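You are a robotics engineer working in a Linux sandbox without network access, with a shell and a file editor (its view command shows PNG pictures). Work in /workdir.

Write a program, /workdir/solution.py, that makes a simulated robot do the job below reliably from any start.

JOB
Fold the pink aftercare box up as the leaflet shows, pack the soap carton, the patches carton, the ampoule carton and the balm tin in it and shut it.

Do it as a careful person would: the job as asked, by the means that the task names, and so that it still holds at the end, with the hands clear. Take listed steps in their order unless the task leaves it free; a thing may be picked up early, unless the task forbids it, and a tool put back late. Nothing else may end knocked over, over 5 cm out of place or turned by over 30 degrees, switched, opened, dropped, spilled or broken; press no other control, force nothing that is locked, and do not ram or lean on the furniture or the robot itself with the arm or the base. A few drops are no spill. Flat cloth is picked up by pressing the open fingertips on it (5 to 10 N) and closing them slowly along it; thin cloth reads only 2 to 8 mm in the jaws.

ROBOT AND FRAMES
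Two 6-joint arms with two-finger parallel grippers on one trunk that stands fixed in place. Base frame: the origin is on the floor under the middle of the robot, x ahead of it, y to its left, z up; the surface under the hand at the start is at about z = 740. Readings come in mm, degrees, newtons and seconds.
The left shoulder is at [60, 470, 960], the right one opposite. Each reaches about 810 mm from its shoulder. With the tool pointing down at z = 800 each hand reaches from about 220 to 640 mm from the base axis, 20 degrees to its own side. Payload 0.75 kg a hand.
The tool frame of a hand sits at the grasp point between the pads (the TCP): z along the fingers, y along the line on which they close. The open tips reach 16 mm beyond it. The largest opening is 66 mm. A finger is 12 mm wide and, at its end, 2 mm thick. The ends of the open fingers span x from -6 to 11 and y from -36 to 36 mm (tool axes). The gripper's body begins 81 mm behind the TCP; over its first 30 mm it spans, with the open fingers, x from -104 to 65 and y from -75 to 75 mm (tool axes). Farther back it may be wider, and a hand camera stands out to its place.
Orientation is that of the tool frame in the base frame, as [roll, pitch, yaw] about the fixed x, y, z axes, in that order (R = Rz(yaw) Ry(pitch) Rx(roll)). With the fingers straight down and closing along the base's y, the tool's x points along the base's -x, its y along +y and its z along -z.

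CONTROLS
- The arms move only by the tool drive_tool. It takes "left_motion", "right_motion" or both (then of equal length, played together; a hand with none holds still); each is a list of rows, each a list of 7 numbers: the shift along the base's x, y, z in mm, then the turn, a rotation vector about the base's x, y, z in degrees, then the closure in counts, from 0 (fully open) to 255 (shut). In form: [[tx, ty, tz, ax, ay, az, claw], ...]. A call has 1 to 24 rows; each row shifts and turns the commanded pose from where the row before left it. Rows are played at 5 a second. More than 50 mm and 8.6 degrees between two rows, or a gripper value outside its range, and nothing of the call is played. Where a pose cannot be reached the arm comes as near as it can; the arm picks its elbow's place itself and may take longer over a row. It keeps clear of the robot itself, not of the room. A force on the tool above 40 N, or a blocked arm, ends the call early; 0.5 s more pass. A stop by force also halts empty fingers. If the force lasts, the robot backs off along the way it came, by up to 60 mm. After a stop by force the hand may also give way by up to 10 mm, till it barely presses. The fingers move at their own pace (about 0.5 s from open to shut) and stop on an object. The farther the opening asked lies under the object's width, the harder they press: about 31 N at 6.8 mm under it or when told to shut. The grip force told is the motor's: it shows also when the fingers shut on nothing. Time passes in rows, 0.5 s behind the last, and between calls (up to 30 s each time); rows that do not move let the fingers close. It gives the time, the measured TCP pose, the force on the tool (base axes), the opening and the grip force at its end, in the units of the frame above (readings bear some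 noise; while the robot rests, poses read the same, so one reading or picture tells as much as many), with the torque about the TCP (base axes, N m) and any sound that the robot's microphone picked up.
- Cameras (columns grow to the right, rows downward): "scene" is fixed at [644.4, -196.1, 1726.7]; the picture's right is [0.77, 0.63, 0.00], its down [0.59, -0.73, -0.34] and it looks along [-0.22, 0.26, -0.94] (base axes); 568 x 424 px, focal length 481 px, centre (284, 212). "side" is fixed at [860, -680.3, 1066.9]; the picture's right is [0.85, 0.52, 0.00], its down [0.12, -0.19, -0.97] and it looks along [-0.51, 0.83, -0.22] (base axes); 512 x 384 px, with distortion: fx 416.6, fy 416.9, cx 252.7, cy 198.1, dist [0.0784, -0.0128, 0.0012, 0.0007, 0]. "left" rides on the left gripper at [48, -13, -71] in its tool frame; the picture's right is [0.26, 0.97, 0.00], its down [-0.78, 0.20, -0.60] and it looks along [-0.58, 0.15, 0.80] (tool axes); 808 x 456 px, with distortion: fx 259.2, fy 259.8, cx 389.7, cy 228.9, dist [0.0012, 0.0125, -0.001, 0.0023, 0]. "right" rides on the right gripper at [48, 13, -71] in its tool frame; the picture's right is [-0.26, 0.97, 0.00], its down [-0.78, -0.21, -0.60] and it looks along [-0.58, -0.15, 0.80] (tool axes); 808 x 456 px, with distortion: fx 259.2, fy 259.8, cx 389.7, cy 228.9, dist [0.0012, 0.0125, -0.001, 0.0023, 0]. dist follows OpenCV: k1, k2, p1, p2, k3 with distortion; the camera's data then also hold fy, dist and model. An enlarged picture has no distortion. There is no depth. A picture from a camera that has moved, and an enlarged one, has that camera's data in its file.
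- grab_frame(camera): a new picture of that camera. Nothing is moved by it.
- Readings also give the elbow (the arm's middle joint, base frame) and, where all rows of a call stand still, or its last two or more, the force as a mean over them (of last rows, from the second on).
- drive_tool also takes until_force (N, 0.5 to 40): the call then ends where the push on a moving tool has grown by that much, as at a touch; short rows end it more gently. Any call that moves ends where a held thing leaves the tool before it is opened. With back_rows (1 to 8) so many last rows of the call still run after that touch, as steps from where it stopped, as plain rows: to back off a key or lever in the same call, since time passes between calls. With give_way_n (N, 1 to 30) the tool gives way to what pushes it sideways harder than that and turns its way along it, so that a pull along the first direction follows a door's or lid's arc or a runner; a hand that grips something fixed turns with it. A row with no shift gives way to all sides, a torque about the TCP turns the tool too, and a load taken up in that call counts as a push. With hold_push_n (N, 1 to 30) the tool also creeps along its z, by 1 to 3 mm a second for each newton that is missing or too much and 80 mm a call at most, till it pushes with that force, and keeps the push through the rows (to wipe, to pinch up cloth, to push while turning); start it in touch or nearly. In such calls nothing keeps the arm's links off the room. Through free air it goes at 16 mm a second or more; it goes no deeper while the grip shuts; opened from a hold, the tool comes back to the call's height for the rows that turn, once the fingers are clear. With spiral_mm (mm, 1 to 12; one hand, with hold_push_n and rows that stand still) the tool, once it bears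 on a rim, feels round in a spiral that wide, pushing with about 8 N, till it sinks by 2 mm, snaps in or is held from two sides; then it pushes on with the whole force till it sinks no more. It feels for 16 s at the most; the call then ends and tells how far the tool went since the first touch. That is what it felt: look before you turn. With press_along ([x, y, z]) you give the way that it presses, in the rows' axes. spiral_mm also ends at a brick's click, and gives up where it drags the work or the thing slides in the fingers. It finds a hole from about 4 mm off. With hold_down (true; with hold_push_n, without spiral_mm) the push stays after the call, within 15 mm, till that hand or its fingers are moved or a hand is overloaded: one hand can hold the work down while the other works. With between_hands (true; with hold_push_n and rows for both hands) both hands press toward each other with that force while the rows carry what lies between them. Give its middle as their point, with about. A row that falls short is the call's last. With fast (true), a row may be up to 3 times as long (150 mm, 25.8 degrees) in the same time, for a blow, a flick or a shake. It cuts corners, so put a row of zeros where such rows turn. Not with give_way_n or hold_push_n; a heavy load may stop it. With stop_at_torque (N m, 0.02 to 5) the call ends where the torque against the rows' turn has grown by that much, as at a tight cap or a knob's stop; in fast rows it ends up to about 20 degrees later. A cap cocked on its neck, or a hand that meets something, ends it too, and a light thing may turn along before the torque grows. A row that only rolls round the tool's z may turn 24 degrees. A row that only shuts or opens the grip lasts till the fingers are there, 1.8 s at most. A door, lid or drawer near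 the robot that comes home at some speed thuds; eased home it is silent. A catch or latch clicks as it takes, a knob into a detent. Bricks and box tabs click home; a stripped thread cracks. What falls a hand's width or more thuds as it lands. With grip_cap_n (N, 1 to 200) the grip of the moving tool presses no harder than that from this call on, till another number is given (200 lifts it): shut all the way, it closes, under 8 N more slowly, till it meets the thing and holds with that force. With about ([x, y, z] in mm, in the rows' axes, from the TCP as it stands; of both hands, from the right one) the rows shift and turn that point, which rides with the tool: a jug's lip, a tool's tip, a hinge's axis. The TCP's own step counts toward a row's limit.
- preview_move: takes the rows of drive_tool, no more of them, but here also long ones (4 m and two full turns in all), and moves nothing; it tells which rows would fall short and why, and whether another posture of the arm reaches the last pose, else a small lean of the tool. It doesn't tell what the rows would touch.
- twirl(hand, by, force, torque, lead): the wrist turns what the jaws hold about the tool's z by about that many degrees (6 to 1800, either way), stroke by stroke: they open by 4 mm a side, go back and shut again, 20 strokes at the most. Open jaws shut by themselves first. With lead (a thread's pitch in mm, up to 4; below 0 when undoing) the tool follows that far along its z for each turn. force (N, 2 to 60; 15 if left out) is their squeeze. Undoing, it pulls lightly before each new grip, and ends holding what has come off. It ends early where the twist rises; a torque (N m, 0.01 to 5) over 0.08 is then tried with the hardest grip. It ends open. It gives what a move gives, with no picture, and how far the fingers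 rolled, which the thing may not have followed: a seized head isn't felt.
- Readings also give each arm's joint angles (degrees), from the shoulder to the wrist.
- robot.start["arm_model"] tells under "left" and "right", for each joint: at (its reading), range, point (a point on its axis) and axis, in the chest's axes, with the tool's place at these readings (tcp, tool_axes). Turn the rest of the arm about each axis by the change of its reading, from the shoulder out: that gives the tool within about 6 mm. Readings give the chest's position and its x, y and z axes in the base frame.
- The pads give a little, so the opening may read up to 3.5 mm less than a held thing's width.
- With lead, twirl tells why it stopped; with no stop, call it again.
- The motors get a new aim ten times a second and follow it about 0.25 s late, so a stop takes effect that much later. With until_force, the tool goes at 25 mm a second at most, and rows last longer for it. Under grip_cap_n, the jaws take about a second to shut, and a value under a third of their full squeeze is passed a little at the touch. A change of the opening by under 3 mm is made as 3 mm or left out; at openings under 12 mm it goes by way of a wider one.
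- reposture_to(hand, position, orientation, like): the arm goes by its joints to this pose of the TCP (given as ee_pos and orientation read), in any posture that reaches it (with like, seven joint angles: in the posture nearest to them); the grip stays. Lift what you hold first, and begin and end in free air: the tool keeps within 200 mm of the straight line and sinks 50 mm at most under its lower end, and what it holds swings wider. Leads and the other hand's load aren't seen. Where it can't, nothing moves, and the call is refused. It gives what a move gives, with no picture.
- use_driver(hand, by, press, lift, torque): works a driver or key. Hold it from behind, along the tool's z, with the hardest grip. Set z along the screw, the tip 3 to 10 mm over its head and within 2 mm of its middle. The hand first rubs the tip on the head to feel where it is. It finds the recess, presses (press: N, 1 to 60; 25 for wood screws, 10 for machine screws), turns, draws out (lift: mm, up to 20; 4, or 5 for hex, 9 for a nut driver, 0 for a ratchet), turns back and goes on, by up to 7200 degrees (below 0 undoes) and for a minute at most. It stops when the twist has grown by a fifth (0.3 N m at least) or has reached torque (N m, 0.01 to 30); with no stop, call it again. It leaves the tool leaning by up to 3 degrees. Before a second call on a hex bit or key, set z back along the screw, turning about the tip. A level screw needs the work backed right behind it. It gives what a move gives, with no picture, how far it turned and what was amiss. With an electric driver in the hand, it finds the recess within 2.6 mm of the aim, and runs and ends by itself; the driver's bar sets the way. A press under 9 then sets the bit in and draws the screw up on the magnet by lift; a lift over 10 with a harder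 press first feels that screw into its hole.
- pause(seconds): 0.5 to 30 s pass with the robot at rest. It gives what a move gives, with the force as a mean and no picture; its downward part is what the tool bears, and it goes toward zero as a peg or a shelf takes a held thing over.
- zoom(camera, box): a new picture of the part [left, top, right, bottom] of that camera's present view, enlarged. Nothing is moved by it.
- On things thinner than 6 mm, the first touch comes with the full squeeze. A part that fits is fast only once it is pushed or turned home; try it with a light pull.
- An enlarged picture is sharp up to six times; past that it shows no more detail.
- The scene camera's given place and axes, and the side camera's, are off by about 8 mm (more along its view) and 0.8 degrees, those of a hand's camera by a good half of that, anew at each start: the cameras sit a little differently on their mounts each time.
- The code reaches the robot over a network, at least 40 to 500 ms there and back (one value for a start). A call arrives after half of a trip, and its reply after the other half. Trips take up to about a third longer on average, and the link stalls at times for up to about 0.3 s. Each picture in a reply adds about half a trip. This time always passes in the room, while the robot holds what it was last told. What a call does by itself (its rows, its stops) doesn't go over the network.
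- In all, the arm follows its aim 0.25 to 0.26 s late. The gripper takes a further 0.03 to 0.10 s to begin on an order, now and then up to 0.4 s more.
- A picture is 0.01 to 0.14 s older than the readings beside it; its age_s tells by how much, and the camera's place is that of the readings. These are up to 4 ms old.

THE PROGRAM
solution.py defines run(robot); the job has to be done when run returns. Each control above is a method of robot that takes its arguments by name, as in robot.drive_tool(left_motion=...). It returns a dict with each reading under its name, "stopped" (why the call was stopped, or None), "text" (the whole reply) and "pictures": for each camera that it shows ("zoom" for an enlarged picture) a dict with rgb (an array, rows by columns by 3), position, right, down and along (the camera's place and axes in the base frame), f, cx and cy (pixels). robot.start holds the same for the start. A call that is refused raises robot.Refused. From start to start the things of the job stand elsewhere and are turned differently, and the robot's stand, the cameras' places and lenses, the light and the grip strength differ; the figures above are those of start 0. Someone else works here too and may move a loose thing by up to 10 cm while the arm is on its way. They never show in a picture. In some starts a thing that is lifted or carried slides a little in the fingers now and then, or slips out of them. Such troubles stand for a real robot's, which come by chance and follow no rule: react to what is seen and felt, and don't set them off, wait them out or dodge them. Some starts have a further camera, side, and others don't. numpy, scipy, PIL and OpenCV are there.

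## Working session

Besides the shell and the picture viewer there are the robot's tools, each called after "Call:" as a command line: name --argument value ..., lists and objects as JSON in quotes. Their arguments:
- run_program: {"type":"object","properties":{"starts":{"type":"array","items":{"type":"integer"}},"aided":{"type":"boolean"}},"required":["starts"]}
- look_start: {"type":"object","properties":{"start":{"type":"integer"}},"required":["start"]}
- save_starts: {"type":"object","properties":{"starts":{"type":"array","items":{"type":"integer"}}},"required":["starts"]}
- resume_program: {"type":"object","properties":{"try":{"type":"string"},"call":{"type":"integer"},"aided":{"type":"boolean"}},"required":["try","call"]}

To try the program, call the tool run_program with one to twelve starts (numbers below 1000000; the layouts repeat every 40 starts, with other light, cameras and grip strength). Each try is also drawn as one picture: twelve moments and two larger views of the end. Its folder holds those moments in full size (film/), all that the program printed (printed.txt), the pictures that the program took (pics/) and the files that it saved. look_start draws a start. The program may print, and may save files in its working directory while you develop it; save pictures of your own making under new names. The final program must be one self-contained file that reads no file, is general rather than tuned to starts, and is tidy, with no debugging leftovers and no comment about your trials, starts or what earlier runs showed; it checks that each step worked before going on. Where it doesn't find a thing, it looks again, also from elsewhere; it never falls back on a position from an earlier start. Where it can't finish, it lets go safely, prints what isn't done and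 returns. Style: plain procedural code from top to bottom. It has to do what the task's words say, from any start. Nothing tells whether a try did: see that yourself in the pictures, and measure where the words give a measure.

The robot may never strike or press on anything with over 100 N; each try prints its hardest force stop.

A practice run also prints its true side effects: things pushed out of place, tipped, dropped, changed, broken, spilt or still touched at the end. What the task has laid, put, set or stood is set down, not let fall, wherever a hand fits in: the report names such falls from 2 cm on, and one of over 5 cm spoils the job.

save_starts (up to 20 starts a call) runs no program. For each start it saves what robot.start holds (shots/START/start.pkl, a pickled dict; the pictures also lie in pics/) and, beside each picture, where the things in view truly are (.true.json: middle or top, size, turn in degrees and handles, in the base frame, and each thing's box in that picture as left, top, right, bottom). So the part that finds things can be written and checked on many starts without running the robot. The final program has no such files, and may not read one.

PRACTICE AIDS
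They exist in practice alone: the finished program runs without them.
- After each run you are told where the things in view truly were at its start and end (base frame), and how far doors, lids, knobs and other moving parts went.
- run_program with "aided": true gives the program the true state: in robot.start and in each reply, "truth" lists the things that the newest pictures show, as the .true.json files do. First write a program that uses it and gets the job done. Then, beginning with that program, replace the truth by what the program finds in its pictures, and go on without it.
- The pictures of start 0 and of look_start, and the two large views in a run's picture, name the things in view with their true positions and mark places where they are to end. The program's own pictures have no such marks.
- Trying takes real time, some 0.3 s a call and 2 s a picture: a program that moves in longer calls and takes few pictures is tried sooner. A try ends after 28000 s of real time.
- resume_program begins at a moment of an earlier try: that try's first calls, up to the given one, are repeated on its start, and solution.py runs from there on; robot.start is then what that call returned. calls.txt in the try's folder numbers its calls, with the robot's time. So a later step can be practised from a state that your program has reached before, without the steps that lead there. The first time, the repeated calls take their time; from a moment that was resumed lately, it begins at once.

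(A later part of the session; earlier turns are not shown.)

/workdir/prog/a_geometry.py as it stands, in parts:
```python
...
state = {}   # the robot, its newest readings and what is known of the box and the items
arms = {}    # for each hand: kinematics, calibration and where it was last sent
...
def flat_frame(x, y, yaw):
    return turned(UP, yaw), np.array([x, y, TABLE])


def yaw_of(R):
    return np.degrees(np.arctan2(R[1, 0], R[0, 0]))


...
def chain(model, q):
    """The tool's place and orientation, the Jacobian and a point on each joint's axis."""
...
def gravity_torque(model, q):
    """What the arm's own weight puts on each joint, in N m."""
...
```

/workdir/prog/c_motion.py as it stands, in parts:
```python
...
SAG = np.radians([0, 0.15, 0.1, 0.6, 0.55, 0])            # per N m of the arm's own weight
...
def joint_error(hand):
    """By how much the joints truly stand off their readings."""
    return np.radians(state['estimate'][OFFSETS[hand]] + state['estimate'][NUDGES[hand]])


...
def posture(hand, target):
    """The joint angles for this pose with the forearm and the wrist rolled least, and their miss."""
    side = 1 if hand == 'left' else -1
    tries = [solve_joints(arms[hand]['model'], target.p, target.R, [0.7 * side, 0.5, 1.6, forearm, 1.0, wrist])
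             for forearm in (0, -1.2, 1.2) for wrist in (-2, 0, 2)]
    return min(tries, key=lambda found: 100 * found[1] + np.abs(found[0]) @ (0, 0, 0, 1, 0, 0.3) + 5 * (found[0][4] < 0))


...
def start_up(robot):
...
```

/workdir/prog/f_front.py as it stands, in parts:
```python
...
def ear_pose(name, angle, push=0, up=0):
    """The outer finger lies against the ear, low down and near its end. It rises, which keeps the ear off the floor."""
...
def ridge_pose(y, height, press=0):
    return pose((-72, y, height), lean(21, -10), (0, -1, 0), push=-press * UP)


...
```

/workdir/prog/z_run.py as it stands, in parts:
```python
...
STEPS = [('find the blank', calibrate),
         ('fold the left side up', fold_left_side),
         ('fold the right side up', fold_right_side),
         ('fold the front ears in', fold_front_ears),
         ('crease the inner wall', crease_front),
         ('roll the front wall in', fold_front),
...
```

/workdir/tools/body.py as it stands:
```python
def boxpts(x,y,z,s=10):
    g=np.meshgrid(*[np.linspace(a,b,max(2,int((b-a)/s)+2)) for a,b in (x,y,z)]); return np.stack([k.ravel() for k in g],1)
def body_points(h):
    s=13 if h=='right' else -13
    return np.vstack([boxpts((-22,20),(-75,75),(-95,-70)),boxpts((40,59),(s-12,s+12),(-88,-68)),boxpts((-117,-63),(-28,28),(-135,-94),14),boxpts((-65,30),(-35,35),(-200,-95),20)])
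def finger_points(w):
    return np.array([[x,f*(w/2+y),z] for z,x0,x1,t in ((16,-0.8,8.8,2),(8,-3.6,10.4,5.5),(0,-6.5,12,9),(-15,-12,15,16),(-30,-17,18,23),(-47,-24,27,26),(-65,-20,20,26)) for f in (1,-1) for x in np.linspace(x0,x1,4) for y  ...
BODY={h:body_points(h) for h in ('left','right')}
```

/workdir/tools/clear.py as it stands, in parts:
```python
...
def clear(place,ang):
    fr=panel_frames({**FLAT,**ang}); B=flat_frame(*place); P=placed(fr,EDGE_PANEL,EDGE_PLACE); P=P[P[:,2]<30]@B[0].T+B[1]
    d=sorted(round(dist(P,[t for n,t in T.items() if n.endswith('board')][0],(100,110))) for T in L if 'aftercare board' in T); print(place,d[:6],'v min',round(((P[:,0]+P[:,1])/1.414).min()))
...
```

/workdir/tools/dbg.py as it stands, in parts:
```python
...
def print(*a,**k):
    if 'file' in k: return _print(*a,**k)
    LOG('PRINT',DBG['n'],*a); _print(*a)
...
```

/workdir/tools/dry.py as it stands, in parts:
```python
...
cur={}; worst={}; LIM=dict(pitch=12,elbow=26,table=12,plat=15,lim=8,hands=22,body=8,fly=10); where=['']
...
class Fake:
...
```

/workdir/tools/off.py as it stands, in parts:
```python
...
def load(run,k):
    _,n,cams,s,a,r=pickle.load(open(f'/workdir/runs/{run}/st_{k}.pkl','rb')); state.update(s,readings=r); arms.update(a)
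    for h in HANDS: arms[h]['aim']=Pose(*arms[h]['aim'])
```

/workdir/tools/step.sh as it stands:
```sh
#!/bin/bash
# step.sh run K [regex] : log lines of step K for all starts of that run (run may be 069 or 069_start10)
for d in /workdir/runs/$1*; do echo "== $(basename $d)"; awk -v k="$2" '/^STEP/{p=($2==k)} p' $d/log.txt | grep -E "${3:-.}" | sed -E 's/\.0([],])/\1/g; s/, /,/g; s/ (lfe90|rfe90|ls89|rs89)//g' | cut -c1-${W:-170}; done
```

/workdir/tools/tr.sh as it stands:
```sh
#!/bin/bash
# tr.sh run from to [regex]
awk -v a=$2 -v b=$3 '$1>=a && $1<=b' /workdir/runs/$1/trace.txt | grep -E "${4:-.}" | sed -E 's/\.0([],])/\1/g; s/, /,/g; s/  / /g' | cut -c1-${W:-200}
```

```bash
cd /workdir && for d in runs/074_start*; do awk -v s=$(basename $d) '/^STEP/{k=$2} /out of reach/{print s,"step",k,$2,substr($0,index($0,"row"),75)}' $d/log.txt; done | cut -c1-130; for d in runs/074_start*; do awk -v s=$(basename $d) '/^STEP/{k=$2} /TEXT.*stopped in row/{printf "%s step %s call %s %s\n", s,k,$2,substr($0,index($0,"row"),72)}' $d/log.txt; done | sed 's/the force on the tool passed its limit//'; cat prog/f_front.py
```

```text
074_start21 step 5 336 row 14 (row 14: the arm would meet the robot's body; short by 3.0 mm and"]
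074_start21 step 5 343 row 16 (row 16: the arm would meet the other arm; short by 10.0 mm and 0']
074_start24 step 3 238 row 6 (row 6: the arm would meet the robot's body; short by 17.0 mm and"]
074_start27 step 7 548 row 6 (row 6: the arm can't take that pose from this posture; short by 5"]
074_start27 step 7 630 row 1 (row 1: the arm would meet the robot's body; short by 4.0 mm and 4"]
074_start20 step 7 call 481 row 4 (left hand):  at 41 N (the r
074_start21 step 5 call 345 row 4 (right hand):  at 40 N (the 
074_start23 step 15 call 783 row 5 (left hand):  at 48 N (the r
074_start23 step 15 call 871 row 7 (left hand):  at 40 N (the r
074_start25 step 7 call 442 row 2 (left hand):  at 40 N (the r
074_start25 step 7 call 482 row 4 (left hand):  at 40 N (the r
074_start27 step 2 call 187 row 1 (left hand):  at 42 N (the r
074_start28 step 7 call 555 row 1 (left hand):  at 40 N (the r
074_start31 step 7 call 469 row 1 (left hand):  at 40 N (the r


# ---------------------------------------------------------------- the ears

FRONT_PLACE = (369, 99, -31)   # where the box lies while its front is folded

# For each ear: its corner of the box, the hand that folds it, how that hand leans inward along x
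# and along y (at the start and at the end), the height of its tip and how far it bends the ear.
EARS = {'right front ear': ((1, -1), 'right', (4, -14), (8, 20), 13, 132),
        'left front ear': ((-1, -1), 'right', (-9, -14), (3, 20), 15, 132),
        'left back ear': ((-1, 1), 'left', (4, -14), (8, 27), 12, 138),
        'right back ear': ((1, 1), 'left', (4, -14), (8, 27), 12, 138)}


def ear_pose(name, angle, push=0, up=0):
    """The outer finger lies against the ear, low down and near its end. It rises, which keeps the ear off the floor."""
    (sx, sy), _, x_leans, y_leans, height, _ = EARS[name]
    z = lean(-sx * np.interp(angle, (60, 130), x_leans), -sy * np.interp(angle, (0, 70), y_leans))
    along = np.array([-sx * sind(angle), sy * cosd(angle), 0])
    normal = np.array([sx * cosd(angle), sy * sind(angle), 0])
    bulk = np.array([(side * (5 + 0.32 * back), -sx * y, -back) for back in (0, 30) for side in (-1, 1)
                     for y in (0.1 * back, 2 + 0.47 * back)]) @ tool_axes(z, (0, -1, 0)).T
    height += np.interp(angle, (0, 70), (0, 6))
    tip = np.array([sx * 88.5, sy * 63.3, height + up]) + 45 * along + (1.2 - (bulk @ normal).min()) * normal
    return pose(tip, z, (0, -1, 0), 30, -sx, -push * normal)


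def fold_ear(name):
    """Swings an ear in till it stays across the box."""
    (sx, sy), hand, _, _, _, goal = EARS[name]
    for _ in range(4):
        approach(hand, lambda: pose((sx * 55, sy * 65 - 25, 125), lean(0, -sy * 8), (0, -1, 0), OPEN), around(name, 50))
        angle = state['angles'][name]
        if angle > 70:
            return
        start = np.clip(angle - 15, -18, 50)
        go(**{hand: [ear_pose(name, start, up=70), ear_pose(name, start)]})
        go(40, **{hand: [ear_pose(name, now, np.interp(now - angle, (0, 20, 70), (0, 1, 2)))
                         for now in np.linspace(angle, goal, 9)]})
        wait(5)
        go(60, **{hand: [ear_pose(name, now) for now in (110, 90, 70, 55)] + [ear_pose(name, 55, up=70)]})
        resync(hand)
        state['angles'][name] = 70.0
    raise Trouble(f'the {name} does not stay in')


def pin(spot, z):
    """The left hand holds the floor down at this spot."""
    def at(up, press=0, width=0):
        return pose((*spot, CARD + 2 + up), z, (0, -1, 0), width, push=-press * UP)

    before = state['box']
    approach('left', lambda: at(110, width=OPEN))
    if box_shift(before) > 20:
        raise Trouble('the box has been moved')
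    go(left=[at(95)] * 5 + [at(12)])
    go(25, left=[at(0), at(0, 16)])


def unpin():
    go(left=arms['left']['aim']._replace(load=np.zeros(6)))
    rise('left', 95)


def fold_front_ears():
    arrange(*FRONT_PLACE, 12)
    pin((-5, 45), lean(10, -22))
    fold_ear('right front ear')
    fold_ear('left front ear')
    park('right')
    unpin()


# ---------------------------------------------------------------- the front wall

GRIP_X = np.array([15.0, 0, 0])   # the right hand works on the front wall a little right of its middle
FRONT = ('front wall', 'wall top', 'inner wall')


def slope(angle):
    """The direction that rises from the box's y axis by this angle."""
    return np.array([0, cosd(angle), sind(angle)])


def wall_point(wall, r):
    return GRIP_X + (0, -66.5, 1.2) + r * slope(180 - wall)


def front_point(wall, total, r):
    """The point on the inner wall's outer face, r from its crease; total is the sum of the three creases."""
    top = np.interp(total - wall, (60, 120, 170), (8, 22, 55))
    return wall_point(wall, 51.2) + 6.8 * slope(180 - wall - top) + r * slope(180 - total) + 1.2 * slope(270 - total)


def front_angles():
    return state['angles']['front wall'], sum(state['angles'][name] for name in FRONT)


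def front_stage(creases, sides=76, ears=80):
    return dict(zip(FRONT, creases)) | {'left side': sides, 'right side': sides, 'left front ear': ears, 'right front ear': ears}


# how the front may stand before it is rolled in, or after it has sprung back
ROLLED_IN = front_stage((90, 84, 96), 89, 89)
FRONT_STAGES = [front_stage((wall, top, inner)) for wall in (0, 14, 27, 40, 52)
                for top, inner in ((2, 20), (4, 42), (6, 62), (25, 65), (45, 65), (50, 10))] + [
    front_stage((65, 55, 65)), front_stage((78, 75, 90), 85, 85), ROLLED_IN]


def look_at_front():
    approach('right', lambda: pose((15, -115, 135), lean(0, 12), (-1, 0, 0), OPEN), FRONT_STAGES)
    return front_angles()


def wall_pose(height, down=0, width=9, squeeze=0):
    """The right hand's fingers stand on either side of the doubled front wall, as upright as its reach allows."""
    tip = GRIP_X + (0, -63, height)
    distance = np.linalg.norm((in_base(state['box'], tip) - SHOULDER['right'])[:2])
    return pose(tip, lean(0, np.interp(distance, (587, 642), (2, 17))), (-1, 0, 0), width, push=-down * UP, squeeze=squeeze)


def slanting_pose(tip, tilt, width, finger, push=(0, 0, 0), back=0):
    """The right hand's fingers point toward the lid, and a little to the left, which avoids the wrist's singularity."""
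    aside = np.interp(tilt, (12, 32), (0, 25))
    z = cosd(aside) * lean(0, tilt) - (sind(aside), 0, 0)
    return pose(tip - back * z, z, (-1, 0, 0), width, finger, push)


def lift_front():
    """The near finger bears on the hook close to its crease, and lifts the front wall off the table by friction."""
    def at(wall, off=0, back=0, inward=0, lift=0):
        push = inward * slope(-wall) + lift * slope(90 - wall)
        return slanting_pose(front_point(wall, wall + hook, 4) - (0, off, 0), 50, OPEN, -1, push, back)

    hook = fold_of('inner wall')
    travel('right', at(0, 8, 130))
    go(right=at(0, 8, 30))
    go(40, right=[at(0, 8), at(0), at(0, inward=7)])
    go(40, right=[at(wall, inward=inward, lift=2) for wall, inward in ((8, 7), (18, 7), (30, 5), (42, 4), (56, 3))])
    wait(3)
    go(60, right=[at(40), at(28, 4), at(20, 12, 10), at(20, 12, 130)])
    state['angles']['front wall'] = 28.0


def roll_front():
    """The near finger raises the front wall and backs it, while the far one rolls the inner wall in over the ears.

    The wall has to stand before the hook touches the ears, or the hook drags them inward and jams on them.
    """
    def raising(wall, width=OPEN, back=0):
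        push = np.interp(wall, (25, 90), (0, 4)) * (back == 0)
        return slanting_pose(wall_point(wall, 45) + 1.2 * slope(270 - wall), 57, width, -1, push * slope(90 - wall), back)

    def rolling(total, wall=85):
        tilt = np.interp(total, (140, 162, 195, 210, 255), (56, 40, 14, 4, 2))
        tip = front_point(wall, total, np.interp(total, (140, 200), (39, 36))) + slope(270 - total)
        width = ((tip - wall_point(wall, 0)) @ slope(90 - wall) + 1.2) / cosd(90 - wall - tilt)
        push = (0, 2, -np.interp(total, (145, 225), (0, 7)))
        return slanting_pose(tip, tilt, width, 1, push)._replace(squeeze=SHUT * (total > 215))

    start = front_angles()[0] - 10
    travel('right', raising(start, back=130))
    go(right=raising(start, back=22))
    go(50, right=[raising(wall) for wall in np.linspace(start, 84, 8)])
    go(35, cap=12, right=[raising(84, 52)] * 3)
    if reading('right', 'gripper_width') > 57:
        raise Trouble('the far finger has caught on the edge of the inner wall')
    bear_down('right', [rolling(total) for total in (162, 180, 195, 210, 225, 240, 255)], 35)
    go(30, right=[wall_pose(np.clip(tip_now('right')[2], 5, 15), 4, squeeze=SHUT)] * 8)
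    if not 4 < reading('right', 'gripper_width') < 22:
        raise Trouble('the doubled wall is not in the hand')


def ridge_pose(y, height, press=0):
    return pose((-72, y, height), lean(21, -10), (0, -1, 0), push=-press * UP)


def land_on_ridge(y):
    """Sets the left hand's tips on the doubled wall at this y. Returns the aim that brought them there."""
    aim = y + 1
    for _ in range(3):
        go(60, left=ridge_pose(aim, 68))
        go(25, left=[ridge_pose(aim, 56), ridge_pose(aim, 54, 5)])
        miss = tip_now('left')[1] - y
        if abs(miss) < 2:
            break
        aim -= 0.8 * miss
    return aim


def press_tabs_home(clicks):
    """While the right hand pinches the doubled wall, the left presses on its ridge till this many clicks are heard.

    The hard pinch brings the tabs over their slots; they click home as it eases.
    """
    aside, pinch = pose((-120, 0, 115), lean(21, -10), (0, -1, 0)), arms['right']['aim']
    unpin()
    go(left=[aside, aside._replace(width=OPEN)])
    state['angles'].update(ROLLED_IN)
    look('left')
    go(left=[aside, ridge_pose(-60, 90)])
    for y, press in ((-61, 24), (-58.5, 28), (-63.5, 30)):
        aim = land_on_ridge(y)
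        if tip_now('left')[2] < 48:
            continue
        go(30, cap=200, right=[pinch] * 10)
        go(25, left=[ridge_pose(aim, 54, share * press) for share in (0.4, 0.6, 0.8, 1) for _ in range(2)])
        go(30, cap=5, right=[pinch] * 3)
        wait(3)
        if state['clicks'] >= clicks:
            break
    go(30, right=[pinch._replace(width=40, load=np.zeros(6), squeeze=0)] * 2)
    wait(4)
    go(left=[ridge_pose(aim, 56), ridge_pose(aim, 90), aside])
    rise('right', 90)


def crease_front():
    """Bends the inner wall to a hook."""
    park('right')
    fold_flat('inner wall', 54, lambda: arrange(*FRONT_PLACE, 20), 0.5)


def fold_front():
    """Raises the front wall, and rolls the hook in till its tabs hold."""
    for _ in range(4):
        wall, total = front_angles()
        if wall > 80 and total > 240:
            return
        if wall < 12 and total - wall < 42:
            crease_front()
        arrange(*FRONT_PLACE, 16)
        pin((-40, 55), lean(10, -25))
        wall, total = look_at_front()
        if wall < 12 and total - wall < 42:
            unpin()
            continue
        if wall < 18:
            lift_front()
            if look_at_front()[0] < 18:
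                unpin()
                continue
        clicks = state['clicks'] + 2
        roll_front()
        press_tabs_home(clicks)
        look_at_front()
    raise Trouble('the front wall does not hold')
```

```bash
cd /workdir && W=150 tools/step.sh 074_start24 3 | head -40; W=150 tools/step.sh 074_start21 5 | head -32; grep -n "^ *238\b" runs/074_start24/calls.txt | cut -c1-600
```

```text
== 074_start24
STEP 3 fold the front ears in call 204 t 399
 look 209 slide_blank l   114/1.00/1.1 [363,169,-33] err [1,0,1] nudge 0.1 
   slide_blank 214 ->  
 look 217 arrange l   113/1.00/1.1 [369,108,-33] err [2,0,1] nudge 0.1 
 look 221 pin l   150/1.00/1.0 [368,108,-33] err [1,-0,1] nudge 0.1 
 look 226 fold_ear r   151/0.88/0.6 [365,107,-34] err [-3,0,0] nudge 0.1 rfe=-0(-1)
   ~ fold_ear 230 rfe134 rs76 ls80 [368,107,-34,0]
 look 234 fold_ear r   160/0.85/1.0 [368,107,-34] err [-0,0,0] nudge 0.3 rfe=78(78)
 look 237 fold_ear r   231/0.91/0.4 [365,110,-34] err [-3,3,0] nudge 0.3 lfe=-1(-1)
  TEXT 238 ["right hand out of reach,approached as far as the arm can: row 6 (row 6: the arm would meet the robot's body; short by 17.0 mm and"]
   ~ fold_ear 241 ls121 rfe78 rs76 [368,107,-34,0]
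 look 245 fold_ear r   195/0.79/0.6 [365,111,-34] err [-3,4,0] nudge 0.3 lfe=20(0)
   ~ fold_ear 249 ls77 rfe78 rs76 [368,107,-34,0]
 look 253 fold_ear r   215/0.86/0.7 [364,113,-34] err [-4,6,-0] nudge 0.6 lfe=2(0)
   ~ fold_ear 257 ls119 rs76 rfe78 [368,107,-34,0]
 look 261 fold_ear r   191/0.80/0.8 [366,111,-34] err [-2,4,0] nudge 0.2 lfe=20(1)
   ~ fold_ear 265 ls66 rfe78 rs76 [368,107,-34,0]
PRINT 266 Could not fold the front ears in: the left front ear does not stay in
 look 275 find_box l   195/0.74/0.7 [365,111,-33] err [2,2,1] nudge 0.1 ls=81(66) lfe=13(1)
 look 279 slide_blank l   108/1.00/1.1 [365,109,-33] err [2,0,1] nudge 0.1 ls=81(66)
   slide_blank 284 ->  
 look 287 arrange l   109/1.00/1.1 [367,107,-33] err [1,-0,1] nudge 0.0 ls=81(66)
 look 291 pin l   141/0.94/1.0 [358,112,-34] err [-8,5,0] nudge 0.4 ls=77(66) lfe=13(1)
 look 296 fold_ear r   173/0.92/0.8 [364,109,-34] err [-2,3,0] nudge 0.8 ls=74(66) lfe=13(1) rfe=76(78)
 look 299 fold_ear r   202/0.84/0.7 [360,112,-34] err [-6,6,0] nudge 0.6 lfe=2(1)
   ~ fold_ear 303 ls81 rfe78 rs76 [366,106,-34,0]
 look 307 fold_ear r   217/0.86/0.8 [365,106,-33] err [-1,-0,1] nudge 0.4 lfe=1(2)
   ~ fold_ear 311 ls81 lfe3 rfe77 rs76 [366,107,-33,0]
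 look 315 fold_ear r   221/0.86/0.5 [363,109,-33] err [-3,2,-0] nudge 0.1 lfe=4(3)
   ~ fold_ear 319 lfe20 ls107 fw-5 rs76 rfe77 [370,114,-37,1]
 look 323 fold_ear r   202/0.80/0.5 [368,114,-34] err [-2,4,1] nudge 0.2 lfe=40(8)
   ~ fold_ear 327 ls81 lfe8 rfe77 rs76 [370,110,-35,0]
PRINT 328 Could not fold the front ears in: the left front ear does not stay in
GAVE UP
== 074_start21
STEP 5 roll the front wall in call 280 t 595
 look 283 pin l   165/1.00/0.8 [366,103,-29] err [5,4,1] nudge 0.3 
 look 288 fold_front r   139/0.97/1.0 [362,98,-30] err [-1,0,0] nudge 0.0 ls=77(76) rs=76(nan) lfe=79(77) rfe=78(78) fw=-2(nan) wt=10(1) iw=47(53)
   ~ lift_front 294 iw53 fw54 rfe78 ls76 lfe78 rs76 [366,100,-28,1]
 look 298 fold_front r  direct 133/0.96/1.2 [364,100,-28] err [-2,0,-0] nudge 0.1 ls=76(76) rs=75(nan) lfe=80(78) rfe=80(78) fw=31(nan) wt=6(1) iw=44(
   roll_front 312 ->  
 look 317 press_tabs_home l   229/0.94/0.4 [371,101,-28] err [6,2,1] nudge 0.4 wt=84(60) iw=96(119)
   land_on_ridge 320 -61 -> -60 
   ~ press_tabs_home 325 fw90 iw115 wt65 ls88 rs88 [366,98,-29,1]
   land_on_ridge 327 -58.5 -> -57.5 
   ~ press_tabs_home 332 fw90 iw110 wt70 ls88 rs88 [365,98,-29,0]
   land_on_ridge 334 -63.5 -> -62.5 
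  TEXT 336 ["left hand out of reach,approached as far as the arm can: row 14 (row 14: the arm would meet the robot's body; short by 3.0 mm and"]
   ~ press_tabs_home 339 fw90 iw106 wt74 [365,98,-29,0]
  TEXT 340 ['heard: click,click']
   ~ press_tabs_home 342 iw90 fw90 wt91 [365,98,-29,0]
  TEXT 343 ['left hand out of reach,approached as far as the arm can: row 16 (row 16: the arm would meet the other arm; short by 10.0 mm and 0']
   press_tabs_home 344 2 ->  
  TEXT 345 ['stopped in row 4 (right hand): the force on the tool passed its limit at 40 N (the readings are from after the stop); the commande']
PRINT 345 Could not roll the front wall in: stopped in row 4 (right hand): the force on the tool passed its limit at 40 N (the readings are from after
  REFUSED 351 it found no way there; nothing moved
 look 358 find_box l   258/0.91/0.9 [368,104,-28] err [3,6,1] nudge 0.2 ls=92(89) rs=87(89) lfe=84(90) rfe=85(90) fw=89(89) wt=74(90) iw=89(89)
238:238 473.4 s drive_tool
```

```bash
cd /workdir && cat tools/dry.py; cat tools/dry_extra.py | head -90; python tools/dry.py 2>&1 | tail -40 | cut -c1-180
```

```text
# dry run of the program: reach, wrist pitch, clearances. usage: dry.py [x y yaw] [noise]
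import sys,glob,os,pickle,numpy as np
from scipy.spatial.distance import cdist
os.chdir('/tmp')
for f_ in sorted(glob.glob('/workdir/prog/[a-z]_*.py')): exec(open(f_).read())
exec(open('/workdir/tools/body.py').read())
A_=[float(a) for a in sys.argv[1:]]; START=A_[:3] or (338,89,-21); NOISE=A_[3] if len(A_)>3 else 0; rng=np.random.default_rng(int(A_[4]) if len(A_)>4 else 0)
cur={}; worst={}; LIM=dict(pitch=12,elbow=26,table=12,plat=15,lim=8,hands=22,body=8,fly=10); where=['']
def box_points():
    fr=panel_frames(state['angles']); return np.vstack([placed(fr,EDGE_PANEL,EDGE_PLACE),placed(fr,FACE_PANEL,FACE_PLACE)])@state['box'][0].T+state['box'][1]
def check(h,q,w,flying):
    p,R,J,P=chain(arms[h]['model'],q); b=BODY[h]@R.T+p; f=finger_points(w)@R.T+p; arm=np.linspace(P[2],P[4],12); a=np.vstack([b,f]); cur[h]=(a,arm); rg=arms[h]['model']['range']
    m={'pitch':abs(np.degrees(q[4])),'elbow':np.degrees(q[2]),'table':b[:,2].min()-740,'plat':np.hypot(np.maximum(a[:,0]-190,0),np.maximum(a[:,2]-833,0)).min(),'lim':np.degrees(np.minimum(q-rg[:,0],rg[:,1]-q).min())}; jl=np.minimum(q-rg[:,0],rg[:,1]-q).argmin()
    if 'box' in state:
        B=box_points()[::2]; m['body']=cdist(b[::2],B).min()
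        if flying: m['fly']=cdist(f,B).min()
    o=cur.get('left' if h=='right' else 'right')
    if o: m['hands']=min(cdist(a[::2],o[0][::2]).min(),cdist(a,o[1]).min()-30,cdist(arm,o[0]).min()-30,cdist(arm,o[1]).min()-60)
    for k,v in m.items():
        if v<LIM[k]: key=(where[0],h[0],k+str(jl)*(k=='lim')); worst[key]=min(worst.get(key,1e9),round(v))
_cf=commands_for
def commands_for(hand,path,speed,rows=None):
    names=[]; f=sys._getframe(1)
    while f and f.f_code.co_name!='<module>': names.append(f.f_code.co_name); f=f.f_back
    where[0]='<'.join([n for n in names if n[0]!='<' and n not in('go','attempt')][:3]); q=arms[hand]['q']; w=arms[hand]['aim'].width
    out=_cf(hand,path,speed,rows); M=arms[hand]['model']
    for p,R,c in out[::-1][::2][::-1]:
        q=solve_joints(M,p,R,q)[0]; check(hand,q,max(66*(1-c/255),path[-1].width if path[-1].squeeze else 0),'travel' in names)
    return out
SAG*=0; YIELD*=0; FRICTION*=0; CALLS=[0]
class Fake:
    start=pickle.load(open('/workdir/shots/5/start.pkl','rb')); Refused=KeyError
    def drive_tool(s,**k): CALLS[0]+=1; return {**s.start,'stopped':None,'text':''}
    reposture_to=pause=drive_tool
def read_joints(hand): return arms[hand]['q'] if 'q' in arms[hand] else posture(hand,Pose(*arms[hand]['sent'],0,0,0))[0]
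_reading=reading
def reading(hand,name): return arms[hand].get('aim',Pose(0,0,66,0,0)).width if name=='gripper_width' else 10 if name=='grip_force' else _reading(hand,name)
PIC=dict(rgb=np.full((456,808,3),200,np.uint8),f=259.2,fy=259.8,cx=389.7,cy=228.9,dist=[0,0,0,0,0]); Fake.grab_frame=lambda s,camera:{'pictures':{camera:PIC}}
def fit_mount(hand,view): return True
def find_steps(image,valid,pixels,normals,reach): return np.zeros(len(pixels)),np.full(len(pixels),.5)
def true_joints(hand): return arms[hand]['q']
LOOKS=os.environ.get('LOOKS')
def look(hand,doubt=(),still=False):
    CALLS[0]+=2; doubt={k:1 for g in doubt for k in g}
    if 'seen' not in state: state.update(seen=1,box=flat_frame(*START))
    if LOOKS and state['calibrated']:
        v=hand_view(hand); o=cur.get('left' if hand=='right' else 'right')
        if o:
            px,ins=to_pixels(v,(o[0]-v['t'])@v['R']); m=np.zeros(v['open'].shape,np.uint8)
            for p,d in zip(px[ins],np.linalg.norm(o[0]-v['t'],axis=1)[ins]): cv2.circle(m,(int(p[0]),int(p[1])),int(259*9/d)+1,1,-1)
            hide(v,m)
        A=state['angles']; fit=fit_box(v,state['box'],A,{n:2.0 if abs(A[n])>3 else 0.7 for n in A}|dict.fromkeys(doubt or {},6.0),(3.,1.)); f=sys._getframe(1)
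        while f.f_code.co_name in('approach','<genexpr>','<lambda>','look'): f=f.f_back
        sp=np.sqrt(np.diag(fit['covariance'])) if fit['found'] else np.zeros(6)
        print('   look',f.f_code.co_name,hand[0],fit['found'],sp.round(1).tolist(),' '.join(f"{n}:{fit['spread'][n]:.1f}" for n in doubt or {}))
    return True
if os.path.exists('/workdir/tools/dry_extra.py'): exec(open('/workdir/tools/dry_extra.py').read())
start_up(Fake())
for name,step in STEPS:
    try: step()
    except Trouble as e: print('TROUBLE',name,where[0],e); break
    if worst: print(name,CALLS[0],' | '.join(f'{k[0]} {k[1]} {k[2]}={v}' for k,v in worst.items()))
    worst.clear()
print('calls',CALLS[0])
import json
_look=look
def look(hand,doubt=(),still=False):
    for n in EARS:
        if state['angles'][n]==70: state['angles'][n]=80.
    return _look(hand,doubt,still)
WORLD={}
for f in glob.glob('/workdir/shots/%s/pics/*.true.json'%os.environ.get('LAYOUT',5)):
    j=json.load(open(f))
    for t in j if isinstance(j,list) else j.get('things',j):
        if t['name'] in ITEMS: WORLD[t['name']]=item_frame(t['name'],np.array(t['centre'])-UP*ITEMS[t['name']].size[2]/2,t['yaw'])
def look_for(name,near,span,*o):
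    CALLS[0]+=2; state['items'].setdefault(name,WORLD[name]); return True
def tell(n):
    g=globals()[n]
    def f(*a): print('  ',n,*[x for x in a if isinstance(x,(str,int))]); return g(*a)
    globals()[n]=f
tell('rake'); tell('move_aside')
fold the front ears in 175 fold_ear<fold_front_ears r plat=4
roll the front wall in 264 land_on_ridge<press_tabs_home<fold_front l plat=15 | press_tabs_home<fold_front l plat=15
fold the back ears in 297 fold_ear<fold_back_ears l hands=17
   move_aside balm tin patches carton 80
   rake patches carton 80
pack the patches carton 540 rake<f<bring_nearer r lim1=3
   move_aside balm tin ampoule carton 100
   rake ampoule carton 100
pack the ampoule carton 588 rake<f<bring_nearer r lim1=4
pack the balm tin 608 set_down<put_in_box<pack r plat=13
shut the lid 652 swing_lid_over<shut_lid r plat=10 | swing_lid_over<shut_lid l body=0 | tuck_flap<shut_lid l body=2
calls 652
```

```bash
cd /workdir && cat tools/body.py tools/off.py; cat > /tmp/t.py <<'E'
exec(open('/workdir/tools/off.py').read()); exec(open('/workdir/tools/body.py').read())
load('074_start24',3)
def plat(h,P):
    loc=np.vstack([BODY[h],finger_points(P.width)]); a=loc@P.R.T+P.p
    d=np.where((a[:,0]<190)&(a[:,2]<833),np.maximum(a[:,0]-190,a[:,2]-833),np.hypot(np.maximum(a[:,0]-190,0),np.maximum(a[:,2]-833,0))); i=d.argmin(); return round(d[i]),loc[i].round(),a[i].round()
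for pl in ((365,110,-34),(369,99,-31),(362,98,-30)):
    state['box']=flat_frame(*pl)
    for a in (-16,0,30,60): print(pl,a,plat('right',ear_pose('left front ear',a)))
    print('ridge',plat('left',ridge_pose(-62.5,54)))
E
python /tmp/t.py; grep -h "fold_ear r.*lfe=-\?[0-4](" runs/074*/log.txt | awk '{print $6}' | tr '\n' ' '
```

```text
def boxpts(x,y,z,s=10):
    g=np.meshgrid(*[np.linspace(a,b,max(2,int((b-a)/s)+2)) for a,b in (x,y,z)]); return np.stack([k.ravel() for k in g],1)
def body_points(h):
    s=13 if h=='right' else -13
    return np.vstack([boxpts((-22,20),(-75,75),(-95,-70)),boxpts((40,59),(s-12,s+12),(-88,-68)),boxpts((-117,-63),(-28,28),(-135,-94),14),boxpts((-65,30),(-35,35),(-200,-95),20)])
def finger_points(w):
    return np.array([[x,f*(w/2+y),z] for z,x0,x1,t in ((16,-0.8,8.8,2),(8,-3.6,10.4,5.5),(0,-6.5,12,9),(-15,-12,15,16),(-30,-17,18,23),(-47,-24,27,26),(-65,-20,20,26)) for f in (1,-1) for x in np.linspace(x0,x1,4) for y in (0,t)])
BODY={h:body_points(h) for h in ('left','right')}
# exec this, then load(run,k): program state of a step, offline
import sys,glob,pickle,numpy as np
for f_ in sorted(glob.glob('/workdir/prog/[a-z]_*.py')): exec(open(f_).read())
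np.set_printoptions(precision=2,suppress=True,linewidth=200)
def load(run,k):
    _,n,cams,s,a,r=pickle.load(open(f'/workdir/runs/{run}/st_{k}.pkl','rb')); state.update(s,readings=r); arms.update(a)
    for h in HANDS: arms[h]['aim']=Pose(*arms[h]['aim'])
(365, 110, -34) -16 (-1, array([ 27.,  41., -47.]), array([189.,  71., 820.]))
(365, 110, -34) 0 (9, array([ 59.,  25., -68.]), array([198.,  21., 837.]))
(365, 110, -34) 30 (15, array([ 20.,  75., -70.]), array([190.,  63., 848.]))
(365, 110, -34) 60 (22, array([ 20.,  75., -70.]), array([208.,  56., 846.]))
ridge (14, array([  3.,  75., -70.]), array([195., 167., 846.]))
(369, 99, -31) -16 (5, array([ 27.,  41., -47.]), array([195.,  51., 820.]))
(369, 99, -31) 0 (14, array([ 20.,  66., -70.]), array([193.,  55., 847.]))
(369, 99, -31) 30 (16, array([ 20.,  75., -70.]), array([196.,  43., 848.]))
(369, 99, -31) 60 (28, array([ 20.,  75., -70.]), array([215.,  37., 846.]))
ridge (15, array([ 12.,  75., -70.]), array([192., 140., 847.]))
(362, 98, -30) -16 (-1, array([ 27.,  41., -47.]), array([189.,  47., 820.]))
(362, 98, -30) 0 (12, array([ 27.,  41., -47.]), array([202.,  35., 820.]))
(362, 98, -30) 30 (15, array([ 20.,  75., -70.]), array([190.,  39., 848.]))
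(362, 98, -30) 60 (23, array([ 20.,  75., -70.]), array([209.,  33., 846.]))
ridge (12, array([ -5.,  75., -70.]), array([193., 150., 845.]))
[373,109,-33] [365,96,-33] [367,104,-33] [365,110,-34] [364,113,-34] [360,112,-34] [365,106,-33] [363,109,-33] [372,106,-32] [378,119,-31] [372,108,-32] [369,103,-33] [379,115,-31] [359,94,-33] [366,99,-32] [372,107,-32] 
```

```bash
cd /workdir && cat > /tmp/t.py <<'E'
exec(open('/workdir/tools/off.py').read()); exec(open('/workdir/tools/body.py').read())
def plat(h,p,R,w):
    loc=np.vstack([BODY[h],finger_points(w)]); a=loc@R.T+p
    d=np.where((a[:,0]<190)&(a[:,2]<833),np.maximum(a[:,0]-190,a[:,2]-833),np.hypot(np.maximum(a[:,0]-190,0),np.maximum(a[:,2]-833,0))); i=d.argmin(); return round(d[i])
for s in (20,21,23,24,25,26,27,28,29,30,31,32):
    load('074_start%d'%s,3)
    L=[l for l in pickle.load(open(f'runs/074_start{s}/looks.pkl','rb')) if any('left front ear' in g and len(g)==1 for g in l['doubt'])]
    state['box']=L[1]['box']; P=ear_pose('left front ear',-16); q=posture('right',P)[0]; M=arms['right']['model']
    c=q-joint_error('right')-SAG*gravity_torque(M,q); p,R=chain(M,c)[:2]
    print(s,state['box'][1][:2].round(),round(yaw_of(state['box'][0])),'true',plat('right',P.p,P.R,30),'cmd',plat('right',p,R,30),plat('right',p,R,66),(p-P.p).round())
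E
python /tmp/t.py; tools/tr.sh 074_start24 235 243; grep -h -c "out of reach" runs/074_start24/printed.txt; ls runs/074_start24
```

```text
20 [373. 109.] -33 true 7 cmd 5 -4 [-1.  4. 14.]
21 [365.  96.] -33 true 0 cmd 0 -9 [ 2.  6. 16.]
23 [367. 104.] -33 true 2 cmd 7 -4 [ 4. 12. 19.]
24 [365. 110.] -34 true -1 cmd -1 -9 [ 3.  9. 13.]
25 [372. 106.] -32 true 7 cmd 14 2 [-1.  7. 25.]
26 [378. 119.] -31 true 14 cmd 18 3 [ 6. 15. 16.]
27 [372. 108.] -32 true 6 cmd 16 4 [ 6.  9. 22.]
28 [369. 103.] -33 true 4 cmd 11 0 [ 0. 12. 24.]
29 [379. 115.] -31 true 14 cmd 18 7 [ 2.  3. 19.]
30 [359.  94.] -33 true -6 cmd 6 -3 [ 4.  5. 20.]
31 [366.  99.] -32 true 2 cmd 18 8 [13.  5. 21.]
32 [372. 107.] -32 true 7 cmd 12 0 [ 1. -1. 20.]
235 travel r [-57.7,-90.6,127] off [-2.8,-0.5,2] F [3,-12,-0] w 65.6/66 g 0.0
236 look l [-7.7,45.6,4.6] off [-1.7,0.2,0.1] F [1,0,24] w 0.0/0 g 12.8 r [-57.6,-90.4,126.8] off [-2.7,-0.3,1.8] F [3,-12,0] w 65.6/66 g 0.0
238 fold_ear r [-91.8,-106.3,28.5] off [0.7,-1.6,15.8] F [-1,0,2] w 30.2/30 g 0.1
239 fold_ear r [-45.1,-40.1,39.4] off [-10.5,-0.2,22] F [1,-10,2] w 30.5/30 g 1.1
240 fold_ear l [-3.6,45.5,4.7] off [-1.5,0.1,0.3] F [1,-0,22] w 0.0/0 g 12.7 r [-45.6,-39.8,39.7] off [-11,0.1,22.2] F [0,-11,2] w 30.5/30 g 0.6
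242 fold_ear r [-41,-94.9,105.4] off [-0.1,0,18] F [0,-0,-3] w 30.2/30 g 0.0
243 travel r [-54.7,-90.9,142.9] off [0.3,-0.9,17.9] F [3,-12,-1] w 65.9/66 g 0.1
0
calls.txt
film
film.png
log.txt
looks.pkl
pics
printed.txt
servo.pkl
solution.py
st_0.pkl
st_1.pkl
st_2.pkl
st_3.pkl
trace.txt
```

```bash
cd /workdir && cat > tools/margin.py <<'E'
# usage: margin.py step [radius] [edit-expr]: dry-runs one step with the box off its place in 6 directions
import sys,copy
ARG=sys.argv[1:]; sys.argv=sys.argv[:1]
src=open('/workdir/tools/dry.py').read(); exec(src[:src.index('start_up(Fake())')])
for e in ARG[2:]: exec(e)
KS=[int(k) for k in ARG[0].split(',')]; RAD=float(ARG[1]); OFF=[np.zeros(3)]
def arrange(x,y,yaw,leeway=12): state['box']=flat_frame(*(np.array([x,y,yaw])+OFF[0]*min(leeway,RAD)))
shift_box=arrange
_carry=carry
def carry(x,y,yaw,down=2): _carry(*(np.array([x,y,yaw])+OFF[0]*min(8,RAD)),down)
_check=check; ON=[0]
def check(*a):
    if ON[0]: _check(*a)
def tell(n): pass
start_up(Fake())
for k,(name,step) in enumerate(STEPS[:max(KS)+1]):
    if k in KS:
        rob=state.pop('robot'); rd=state.pop('readings'); S=copy.deepcopy((state,arms)); ON[0]=1
        for o in ((1,0,0),(-1,0,0),(0,1,0),(0,-1,0),(.7,.7,.3),(-.7,-.7,-.3),(.7,-.7,-.3),(0,0,0)):
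            s,a=copy.deepcopy(S); state.update(s,robot=rob,readings=rd); arms.update(a); OFF[0]=np.array(o,float); worst.clear(); cur.clear()
            try: step(); t=''
            except Trouble as e: t=f'TROUBLE {where[0]} {e}'
            print(k,o,t,' | '.join(f'{k[0].split("<")[0]} {k[1]} {k[2]}={v}' for k,v in worst.items()))
        ON[0]=0
    else: step()
E
time python tools/margin.py 3,4,5 16 "FRONT_PLACE=(379,109,-30)" | cut -c1-200
```

```text
3 (1, 0, 0)  
3 (-1, 0, 0)  fold_ear r plat=3
3 (0, 1, 0)  fold_ear r plat=14
3 (0, -1, 0)  fold_ear r plat=14
3 (0.7, 0.7, 0.3)  
3 (-0.7, -0.7, -0.3)  fold_ear r plat=4
3 (0.7, -0.7, -0.3)  
3 (0, 0, 0)  fold_ear r plat=14
4 (1, 0, 0)  
4 (-1, 0, 0)  
4 (0, 1, 0)  
4 (0, -1, 0)  level_tilt l lim1=7
4 (0.7, 0.7, 0.3)  
4 (-0.7, -0.7, -0.3)  
4 (0.7, -0.7, -0.3)  
4 (0, 0, 0)  
5 (1, 0, 0)  bear_down r elbow=24 | bear_down r lim1=0 | roll_front r lim1=6
5 (-1, 0, 0)  land_on_ridge l plat=13 | press_tabs_home l plat=13
5 (0, 1, 0) TROUBLE bear_down<roll_front<fold_front the right hand cannot reach a pose 
5 (0, -1, 0)  
5 (0.7, 0.7, 0.3) TROUBLE bear_down<roll_front<fold_front the right hand cannot reach a pose 
5 (-0.7, -0.7, -0.3)  
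5 (0.7, -0.7, -0.3)  bear_down r lim1=7
5 (0, 0, 0)  bear_down r lim1=5 | roll_front r lim1=7
real	0m23.120s
user	0m22.832s
sys	0m0.101s
```

```bash
cd /workdir && python tools/margin.py 1,2,7,8 28 | cut -c1-200
```

```text
1 (1, 0, 0)  
1 (-1, 0, 0)  level_tilt l plat=4 | shut_on_edge l plat=5
1 (0, 1, 0)  
1 (0, -1, 0)  
1 (0.7, 0.7, 0.3)  
1 (-0.7, -0.7, -0.3)  
1 (0.7, -0.7, -0.3)  
1 (0, 0, 0)  
2 (1, 0, 0)  level_tilt l lim1=2 | shut_on_edge l lim1=3
2 (-1, 0, 0)  
2 (0, 1, 0)  
2 (0, -1, 0)  level_tilt l lim1=2 | shut_on_edge l lim1=3
2 (0.7, 0.7, 0.3)  
2 (-0.7, -0.7, -0.3)  level_tilt l lim1=8
2 (0.7, -0.7, -0.3) TROUBLE level_tilt<shut_on_edge<catch_edge the left hand cannot reach a pose 
2 (0, 0, 0)  
7 (1, 0, 0)  
7 (-1, 0, 0)  
7 (0, 1, 0)  
7 (0, -1, 0)  
7 (0.7, 0.7, 0.3)  
7 (-0.7, -0.7, -0.3)  
7 (0.7, -0.7, -0.3)  level_tilt l lim1=2 | shut_on_edge l lim1=3
7 (0, 0, 0)  
8 (1, 0, 0)  
8 (-1, 0, 0)  
8 (0, 1, 0)  
8 (0, -1, 0)  
8 (0.7, 0.7, 0.3)  
8 (-0.7, -0.7, -0.3)  
8 (0.7, -0.7, -0.3)  
8 (0, 0, 0)  
```

```bash
cd /workdir && W=110 tools/tr.sh 074_start27 182 187; W=110 tools/tr.sh 074_start28 549 555;  W=110 tools/tr.sh 074_start31 463 469; W=130 tools/step.sh 074_start23 7 "bend|lw=" | tail -9;  W=110 tools/tr.sh 074_start23 $(grep "bend_panel.*left wing" runs/074_start23/log.txt | tail -1 | awk '{print $2-14, $2-2}')
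```

```text
182 bend_panel l [92.9,0.5,13.2] off [-2.8,0.4,0.4] F [-0,-0,2] w 65.9/66 g 0.1
183 bend_panel l [93.1,0.9,4.1] off [-2.4,0.9,0.4] F [-9,3,29] w 65.9/66 g 0.1
184 bend_panel l [84.8,1,4.2] off [-6.1,1.1,0.7] F [-4,0,23] w 49.6/57 g 3.6
185 bend_panel l [72.4,0.9,16.6] off [-6.2,0.9,-0.9] F [-8,2,31] w 39.7/45 g 0.0
186 bend_panel l [71.2,0.6,15] off [-5.3,0.6,-0.4] F [-11,3,36] w 34.6/38 g 0.1
187 bend_panel STOP l [71.2,0.6,14.3] off [-2.8,0.6,1.2] F [-2,0,4] w 29.8/31 g 0.1
549 bend_panel l [92,193.9,10.8] off [-3,-0.1,-2] F [1,-0,2] w 65.5/66 g 0.1
550 bend_panel l [92.9,195.2,4.6] off [-2.1,1.2,0.9] F [-9,0,32] w 66.0/66 g 0.7
551 bend_panel l [89.3,194.8,4.9] off [-1.6,0.9,1.4] F [5,1,21] w 59.3/58 g 9.3
552 bend_panel l [82.4,195.9,14.7] off [-3.3,1.9,1.7] F [0,1,23] w 52.0/52 g 7.2
553 bend_panel l [72.2,196.2,16.1] off [-6.2,2.1,-0.6] F [-7,3,33] w 37.3/44 g 0.2
554 bend_panel l [71.8,196.2,16.6] off [-4.4,2.2,0.7] F [-7,1,37] w 36.6/39 g 0.0
555 bend_panel STOP l [70.3,195.6,15.5] off [-3.9,1.5,1.5] F [-2,0,4] w 32.7/34 g 0.0
463 level_tilt l [100,196.1,11.5] off [-4,2.1,-0.4] F [2,-0,2] w 53.5/54 g 0.1
464 level_tilt l [100.1,196,3.5] off [-3.9,2,-0.4] F [3,0,19] w 53.7/54 g 0.2
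465 level_tilt l [100.7,195.9,3.2] off [-3.2,1.8,-1.3] F [-9,2,12] w 52.8/54 g 0.0
466 shut_on_edge l [100.5,195.1,1.1] off [-3.5,1.2,-0.2] F [7,-1,17] w 53.2/54 g 0.1
467 shut_on_edge l [98.9,195.3,3] off [-1.7,1.5,0.2] F [12,-1,15] w 50.6/47 g 9.6
468 catch_edge l [81.2,193.6,10] off [-10.3,-0.5,-8.4] F [-3,-0,17] w 18.7/44 g 0.1
469 end_pinch STOP l [78.1,193.7,3.7] off [-41.6,-0.4,-14.4] F [0,-0,2] w 0.0/66 g 0.0
   ~ bend_panel 522 lw74 lbe84 rw92 rbe85 ls90 rs90 [362,100,-22,0]
   bend_panel 524 left wing 20.3 123.3 ->  
 look 527 fold_flat l   99/1.00/1.7 [363,98,-22] err [-5,1,-0] nudge 0.1 wt=81(90) lw=43(42)
   ~ bend_panel 537 lw132 lbe84 rw92 rbe85 ls90 rs90 [367,97,-22,0]
   bend_panel 540 left wing 27.4 140.1 ->  
 look 543 fold_flat l   99/1.00/1.9 [366,97,-22] err [-3,1,0] nudge 0.1 wt=81(90) lw=78(77)
   ~ bend_panel 550 lw138 rw92 lbe84 rbe85 ls90 rs90 [369,96,-22,0]
   bend_panel 552 left wing 45.8 149.7 ->  
 look 555 fold_flat l   100/1.00/1.8 [365,96,-23] err [-3,0,0] nudge 0.1 wt=81(90) lw=84(82)
538 end_pinch l [-88.5,195.1,16.5] off [0.9,1,2.9] F [5,0,-3] w 65.9/66 g 0.0
539 end_pinch l [-88.9,195.5,15] off [-1.1,1.5,1.7] F [5,-0,-2] w 65.9/66 g 0.0
540 end_pinch l [-88.8,194,86.6] off [-1.1,-0.1,2.4] F [1,-1,-4] w 65.9/66 g 0.0
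541 travel l [-42.1,196.9,93.5] off [-1.9,2.8,-0.7] F [-6,-0,1] w 65.9/66 g 0.1
542 look l [-41.8,196.9,93.2] off [-1.6,2.8,-1] F [-6,-1,0] w 65.9/66 g 0.0 r [106.7,-365.1,244.5] off [-1.1,-
544 bend_panel l [-73.6,194.4,11.7] off [-4.2,0.4,-1.1] F [1,-0,2] w 65.9/66 g 0.0
545 bend_panel l [-73.6,194.7,3.6] off [-4.2,0.6,-0] F [0,-0,33] w 65.1/66 g 0.1
546 bend_panel l [-59.4,194.8,13] off [-4.7,0.7,1] F [-9,0,27] w 41.2/41 g 0.1
547 bend_panel l [-53.6,194.7,12.7] off [-3.4,0.6,0.4] F [-9,0,26] w 30.9/34 g 0.0
548 bend_panel l [-52.8,194.9,11.1] off [-5.1,0.9,1.7] F [3,-2,16] w 27.1/26 g 0.0
549 bend_panel l [-52.8,194.9,11] off [-5.1,0.9,1.6] F [3,-1,16] w 26.9/26 g 0.0 r [103,-365.5,244.5] off [-1.
```

```bash
cd /workdir && for d in runs/074_start*; do echo -n "$(basename $d | cut -c10-): "; awk '/^STEP/{p=($2==5)} p' $d/log.txt | grep -E "press_tabs_home|heard|roll_front|PRINT" | awk '{s=""; if($1=="~"){for(i=1;i<=NF;i++) if($i~/^(wt|iw|fw)/) s=s" "$i; printf "[%s ]",s} else if($1=="TEXT") printf " %s", (index($0,"click, click")?"CC":"C"); else if($1=="roll_front") printf " ROLL"; else if ($1=="PRINT") printf " TROUBLE"}'; echo -n "  final:"; grep -oE "wt[0-9]+ |wt=[0-9]+\([0-9]+\)" $d/log.txt | tail -1; echo; done | grep -v '^$' | sed 's/ \]/]/g; s/\[ /[/g'
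```

```text
20:  ROLL CC[iw100 fw90 wt81][wt91 iw90 fw90]  final:wt=78(86)
21:  ROLL[fw90 iw115 wt65][fw90 iw110 wt70][fw90 iw106 wt74] CC[iw90 fw90 wt91] TROUBLE  final:wt=73(85)
23:  ROLL[fw90 iw116 wt64][fw90 iw111 wt69][fw90 iw107 wt74] CC[iw88 fw90 wt93]  final:wt85 
24:   final:
25:  ROLL[fw90 iw115 wt65][fw90 iw104 wt76] CC[fw90 iw100 wt80][iw89 fw90 wt91]  final:wt=80(88)
26:  TROUBLE ROLL[fw90 iw117 wt62][fw90 iw115 wt65][fw90 iw111 wt69] CC[iw90 fw90 wt90]  final:wt82 
27:  ROLL[iw117 fw90 wt63][iw114 fw90 wt66][iw109 fw90 wt71] CC[wt93 iw87 fw90]  final:wt84 
28:  ROLL[fw90 iw117 wt62][fw90 iw116 wt64][fw90 iw112 wt68][iw108 fw90 wt70] ROLL[iw106 fw90 wt74][iw101 fw90 wt79] CC[iw100 fw90 wt81][iw86 fw90 wt94]  final:wt=80(87)
29:  ROLL CC[fw90 iw100 wt80][iw99 fw90 wt80]  final:wt76 
30:  ROLL CC[iw100 fw90 wt81][fw90 iw94 wt85]  final:wt81 
31:  ROLL[fw90 iw118 wt62][fw90 iw116 wt64][fw90 iw113 wt67][iw108 fw90 wt70] ROLL CC[iw100 fw90 wt81][iw89 wt91 fw90]  final:wt84 
32:  ROLL CC[iw100 fw90 wt81][iw90 fw90 wt91]  final:wt84 
```

```bash
cd /workdir && W=170 tools/tr.sh 074_start21 334 350; grep -A2 "TEXT 630\|TEXT 548" runs/074_start27/log.txt | cut -c1-120;  W=120 tools/tr.sh 074_start27 627 632
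```

```text
334 land_on_ridge l [-70.5,-64.5,57.3] off [1.3,-1.9,3.2] F [-1,1,17] w 0.0/0 g 21.1
335 press_tabs_home r [6.7,-66.7,11.6] off [-1.6,0.1,-3.4] F [1,9,-0] w 8.4/9 g 17.7
336 press_tabs_home l [-70.2,-64.1,57.1] off [1.6,-1.5,3] F [2,-1,28] w 0.0/0 g 21.4
337 press_tabs_home r [6.7,-66.6,11.6] off [-1.6,0.1,-3.4] F [0,10,-0] w 8.4/9 g 17.8
338 press_tabs_home l [-70.4,-64,57] off [1.5,-1.5,2.9] F [3,-2,28] w 0.0/0 g 21.3 r [6.7,-66.7,11.5] off [-1.6,0.1,-3.5] F [1,10,-0] w 8.4/9 g 18.1
340 press_tabs_home r [6.6,-61.2,18.4] off [-1.7,5.2,3.3] F [0,6,-2] w 39.9/40 g 0.0
341 press_tabs_home l [-70.5,-62.8,55.1] off [1.4,-0.3,1.1] F [3,-0,27] w 0.0/0 g 21.0 r [6.6,-61.2,18.4] off [-1.7,5.2,3.4] F [2,6,-3] w 39.9/40 g 0.0
343 press_tabs_home l [-64.2,-67.6,69.4] off [61.2,-65.8,-45.8] F [-0,0,-3] w 0.0/0 g 21.6
344 rise r [8.2,-70.9,79.6] off [-0,-3.7,-11] F [0,-5,-9] w 39.9/40 g 0.0
345 travel STOP r [10.2,-78,82.2] off [-4.9,39.7,-52.4] F [1,-13,-1] w 65.4/66 g 0.0
346 let_go l [-61,-74.7,82.4] off [-0.1,-0,0.1] F [1,-0,-3] w 0.0/0 g 21.3 r [10.2,-77.8,82.2] off [-0,0.2,-0] F [-0,-5,-1] w 65.4/65 g 0.1
347 let_go r [14.1,-87.5,105.5] off [4,-6.6,-31.7] F [1,3,-17] w 65.4/66 g 0.1
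348 rise l [-52.3,-81,102.9] off [8.1,-5.8,20.1] F [-3,1,11] w 0.0/0 g 21.2 r [13.7,-88,106.1] off [3.7,-7,-31.1] F [2,13,-16] w 65.4/66 g 0.1
349 let_go l [-82.7,-63.4,130.9] off [0.1,0.5,-0.7] F [5,-4,-2] w 20.1/20 g 0.0
350 rise l [-85.7,-63.9,131.9] off [-2.7,0,-2.1] F [1,-0,-4] w 20.1/20 g 0.1
  TEXT 548 ["left hand out of reach, approached as far as the arm can: row 6 (row 6: the arm can't take that pose from t
   ~ catch_edge 550 rw42 rbe84 rs90 lbe86 rfe90 ls90 [354,118,-28,0]
   catch_edge 552 right wing 5 -> True 
--
  TEXT 630 ["left hand out of reach, approached as far as the arm can: row 1 (row 1: the arm would meet the robot's body
   shut_on_edge 632 left wing 5 -> 49.9 
   ~ catch_edge 635 lw20 lid-2 lbe86 rw90 rbe84 ls90 rs90 lfe90 [332,90,-8,3]
628 level_tilt l [-91,187,20.3] off [10.6,-7.3,8.4] F [-4,2,2] w 54.1/54 g 0.0
629 level_tilt l [-99.5,193.1,8.4] off [2.4,-1.4,4.6] F [1,-0,1] w 54.1/54 g 0.0
630 level_tilt l [-99.3,193.8,6.8] off [4.8,-0.9,2.5] F [4,-1,-2] w 54.1/54 g 0.1
631 shut_on_edge l [-100.3,193.6,1.9] off [4.1,-1.1,1.4] F [-6,3,18] w 53.8/54 g 0.1
632 shut_on_edge l [-98.2,193.8,3.7] off [2.9,-0.9,1.5] F [-9,4,21] w 49.9/47 g 9.4
```

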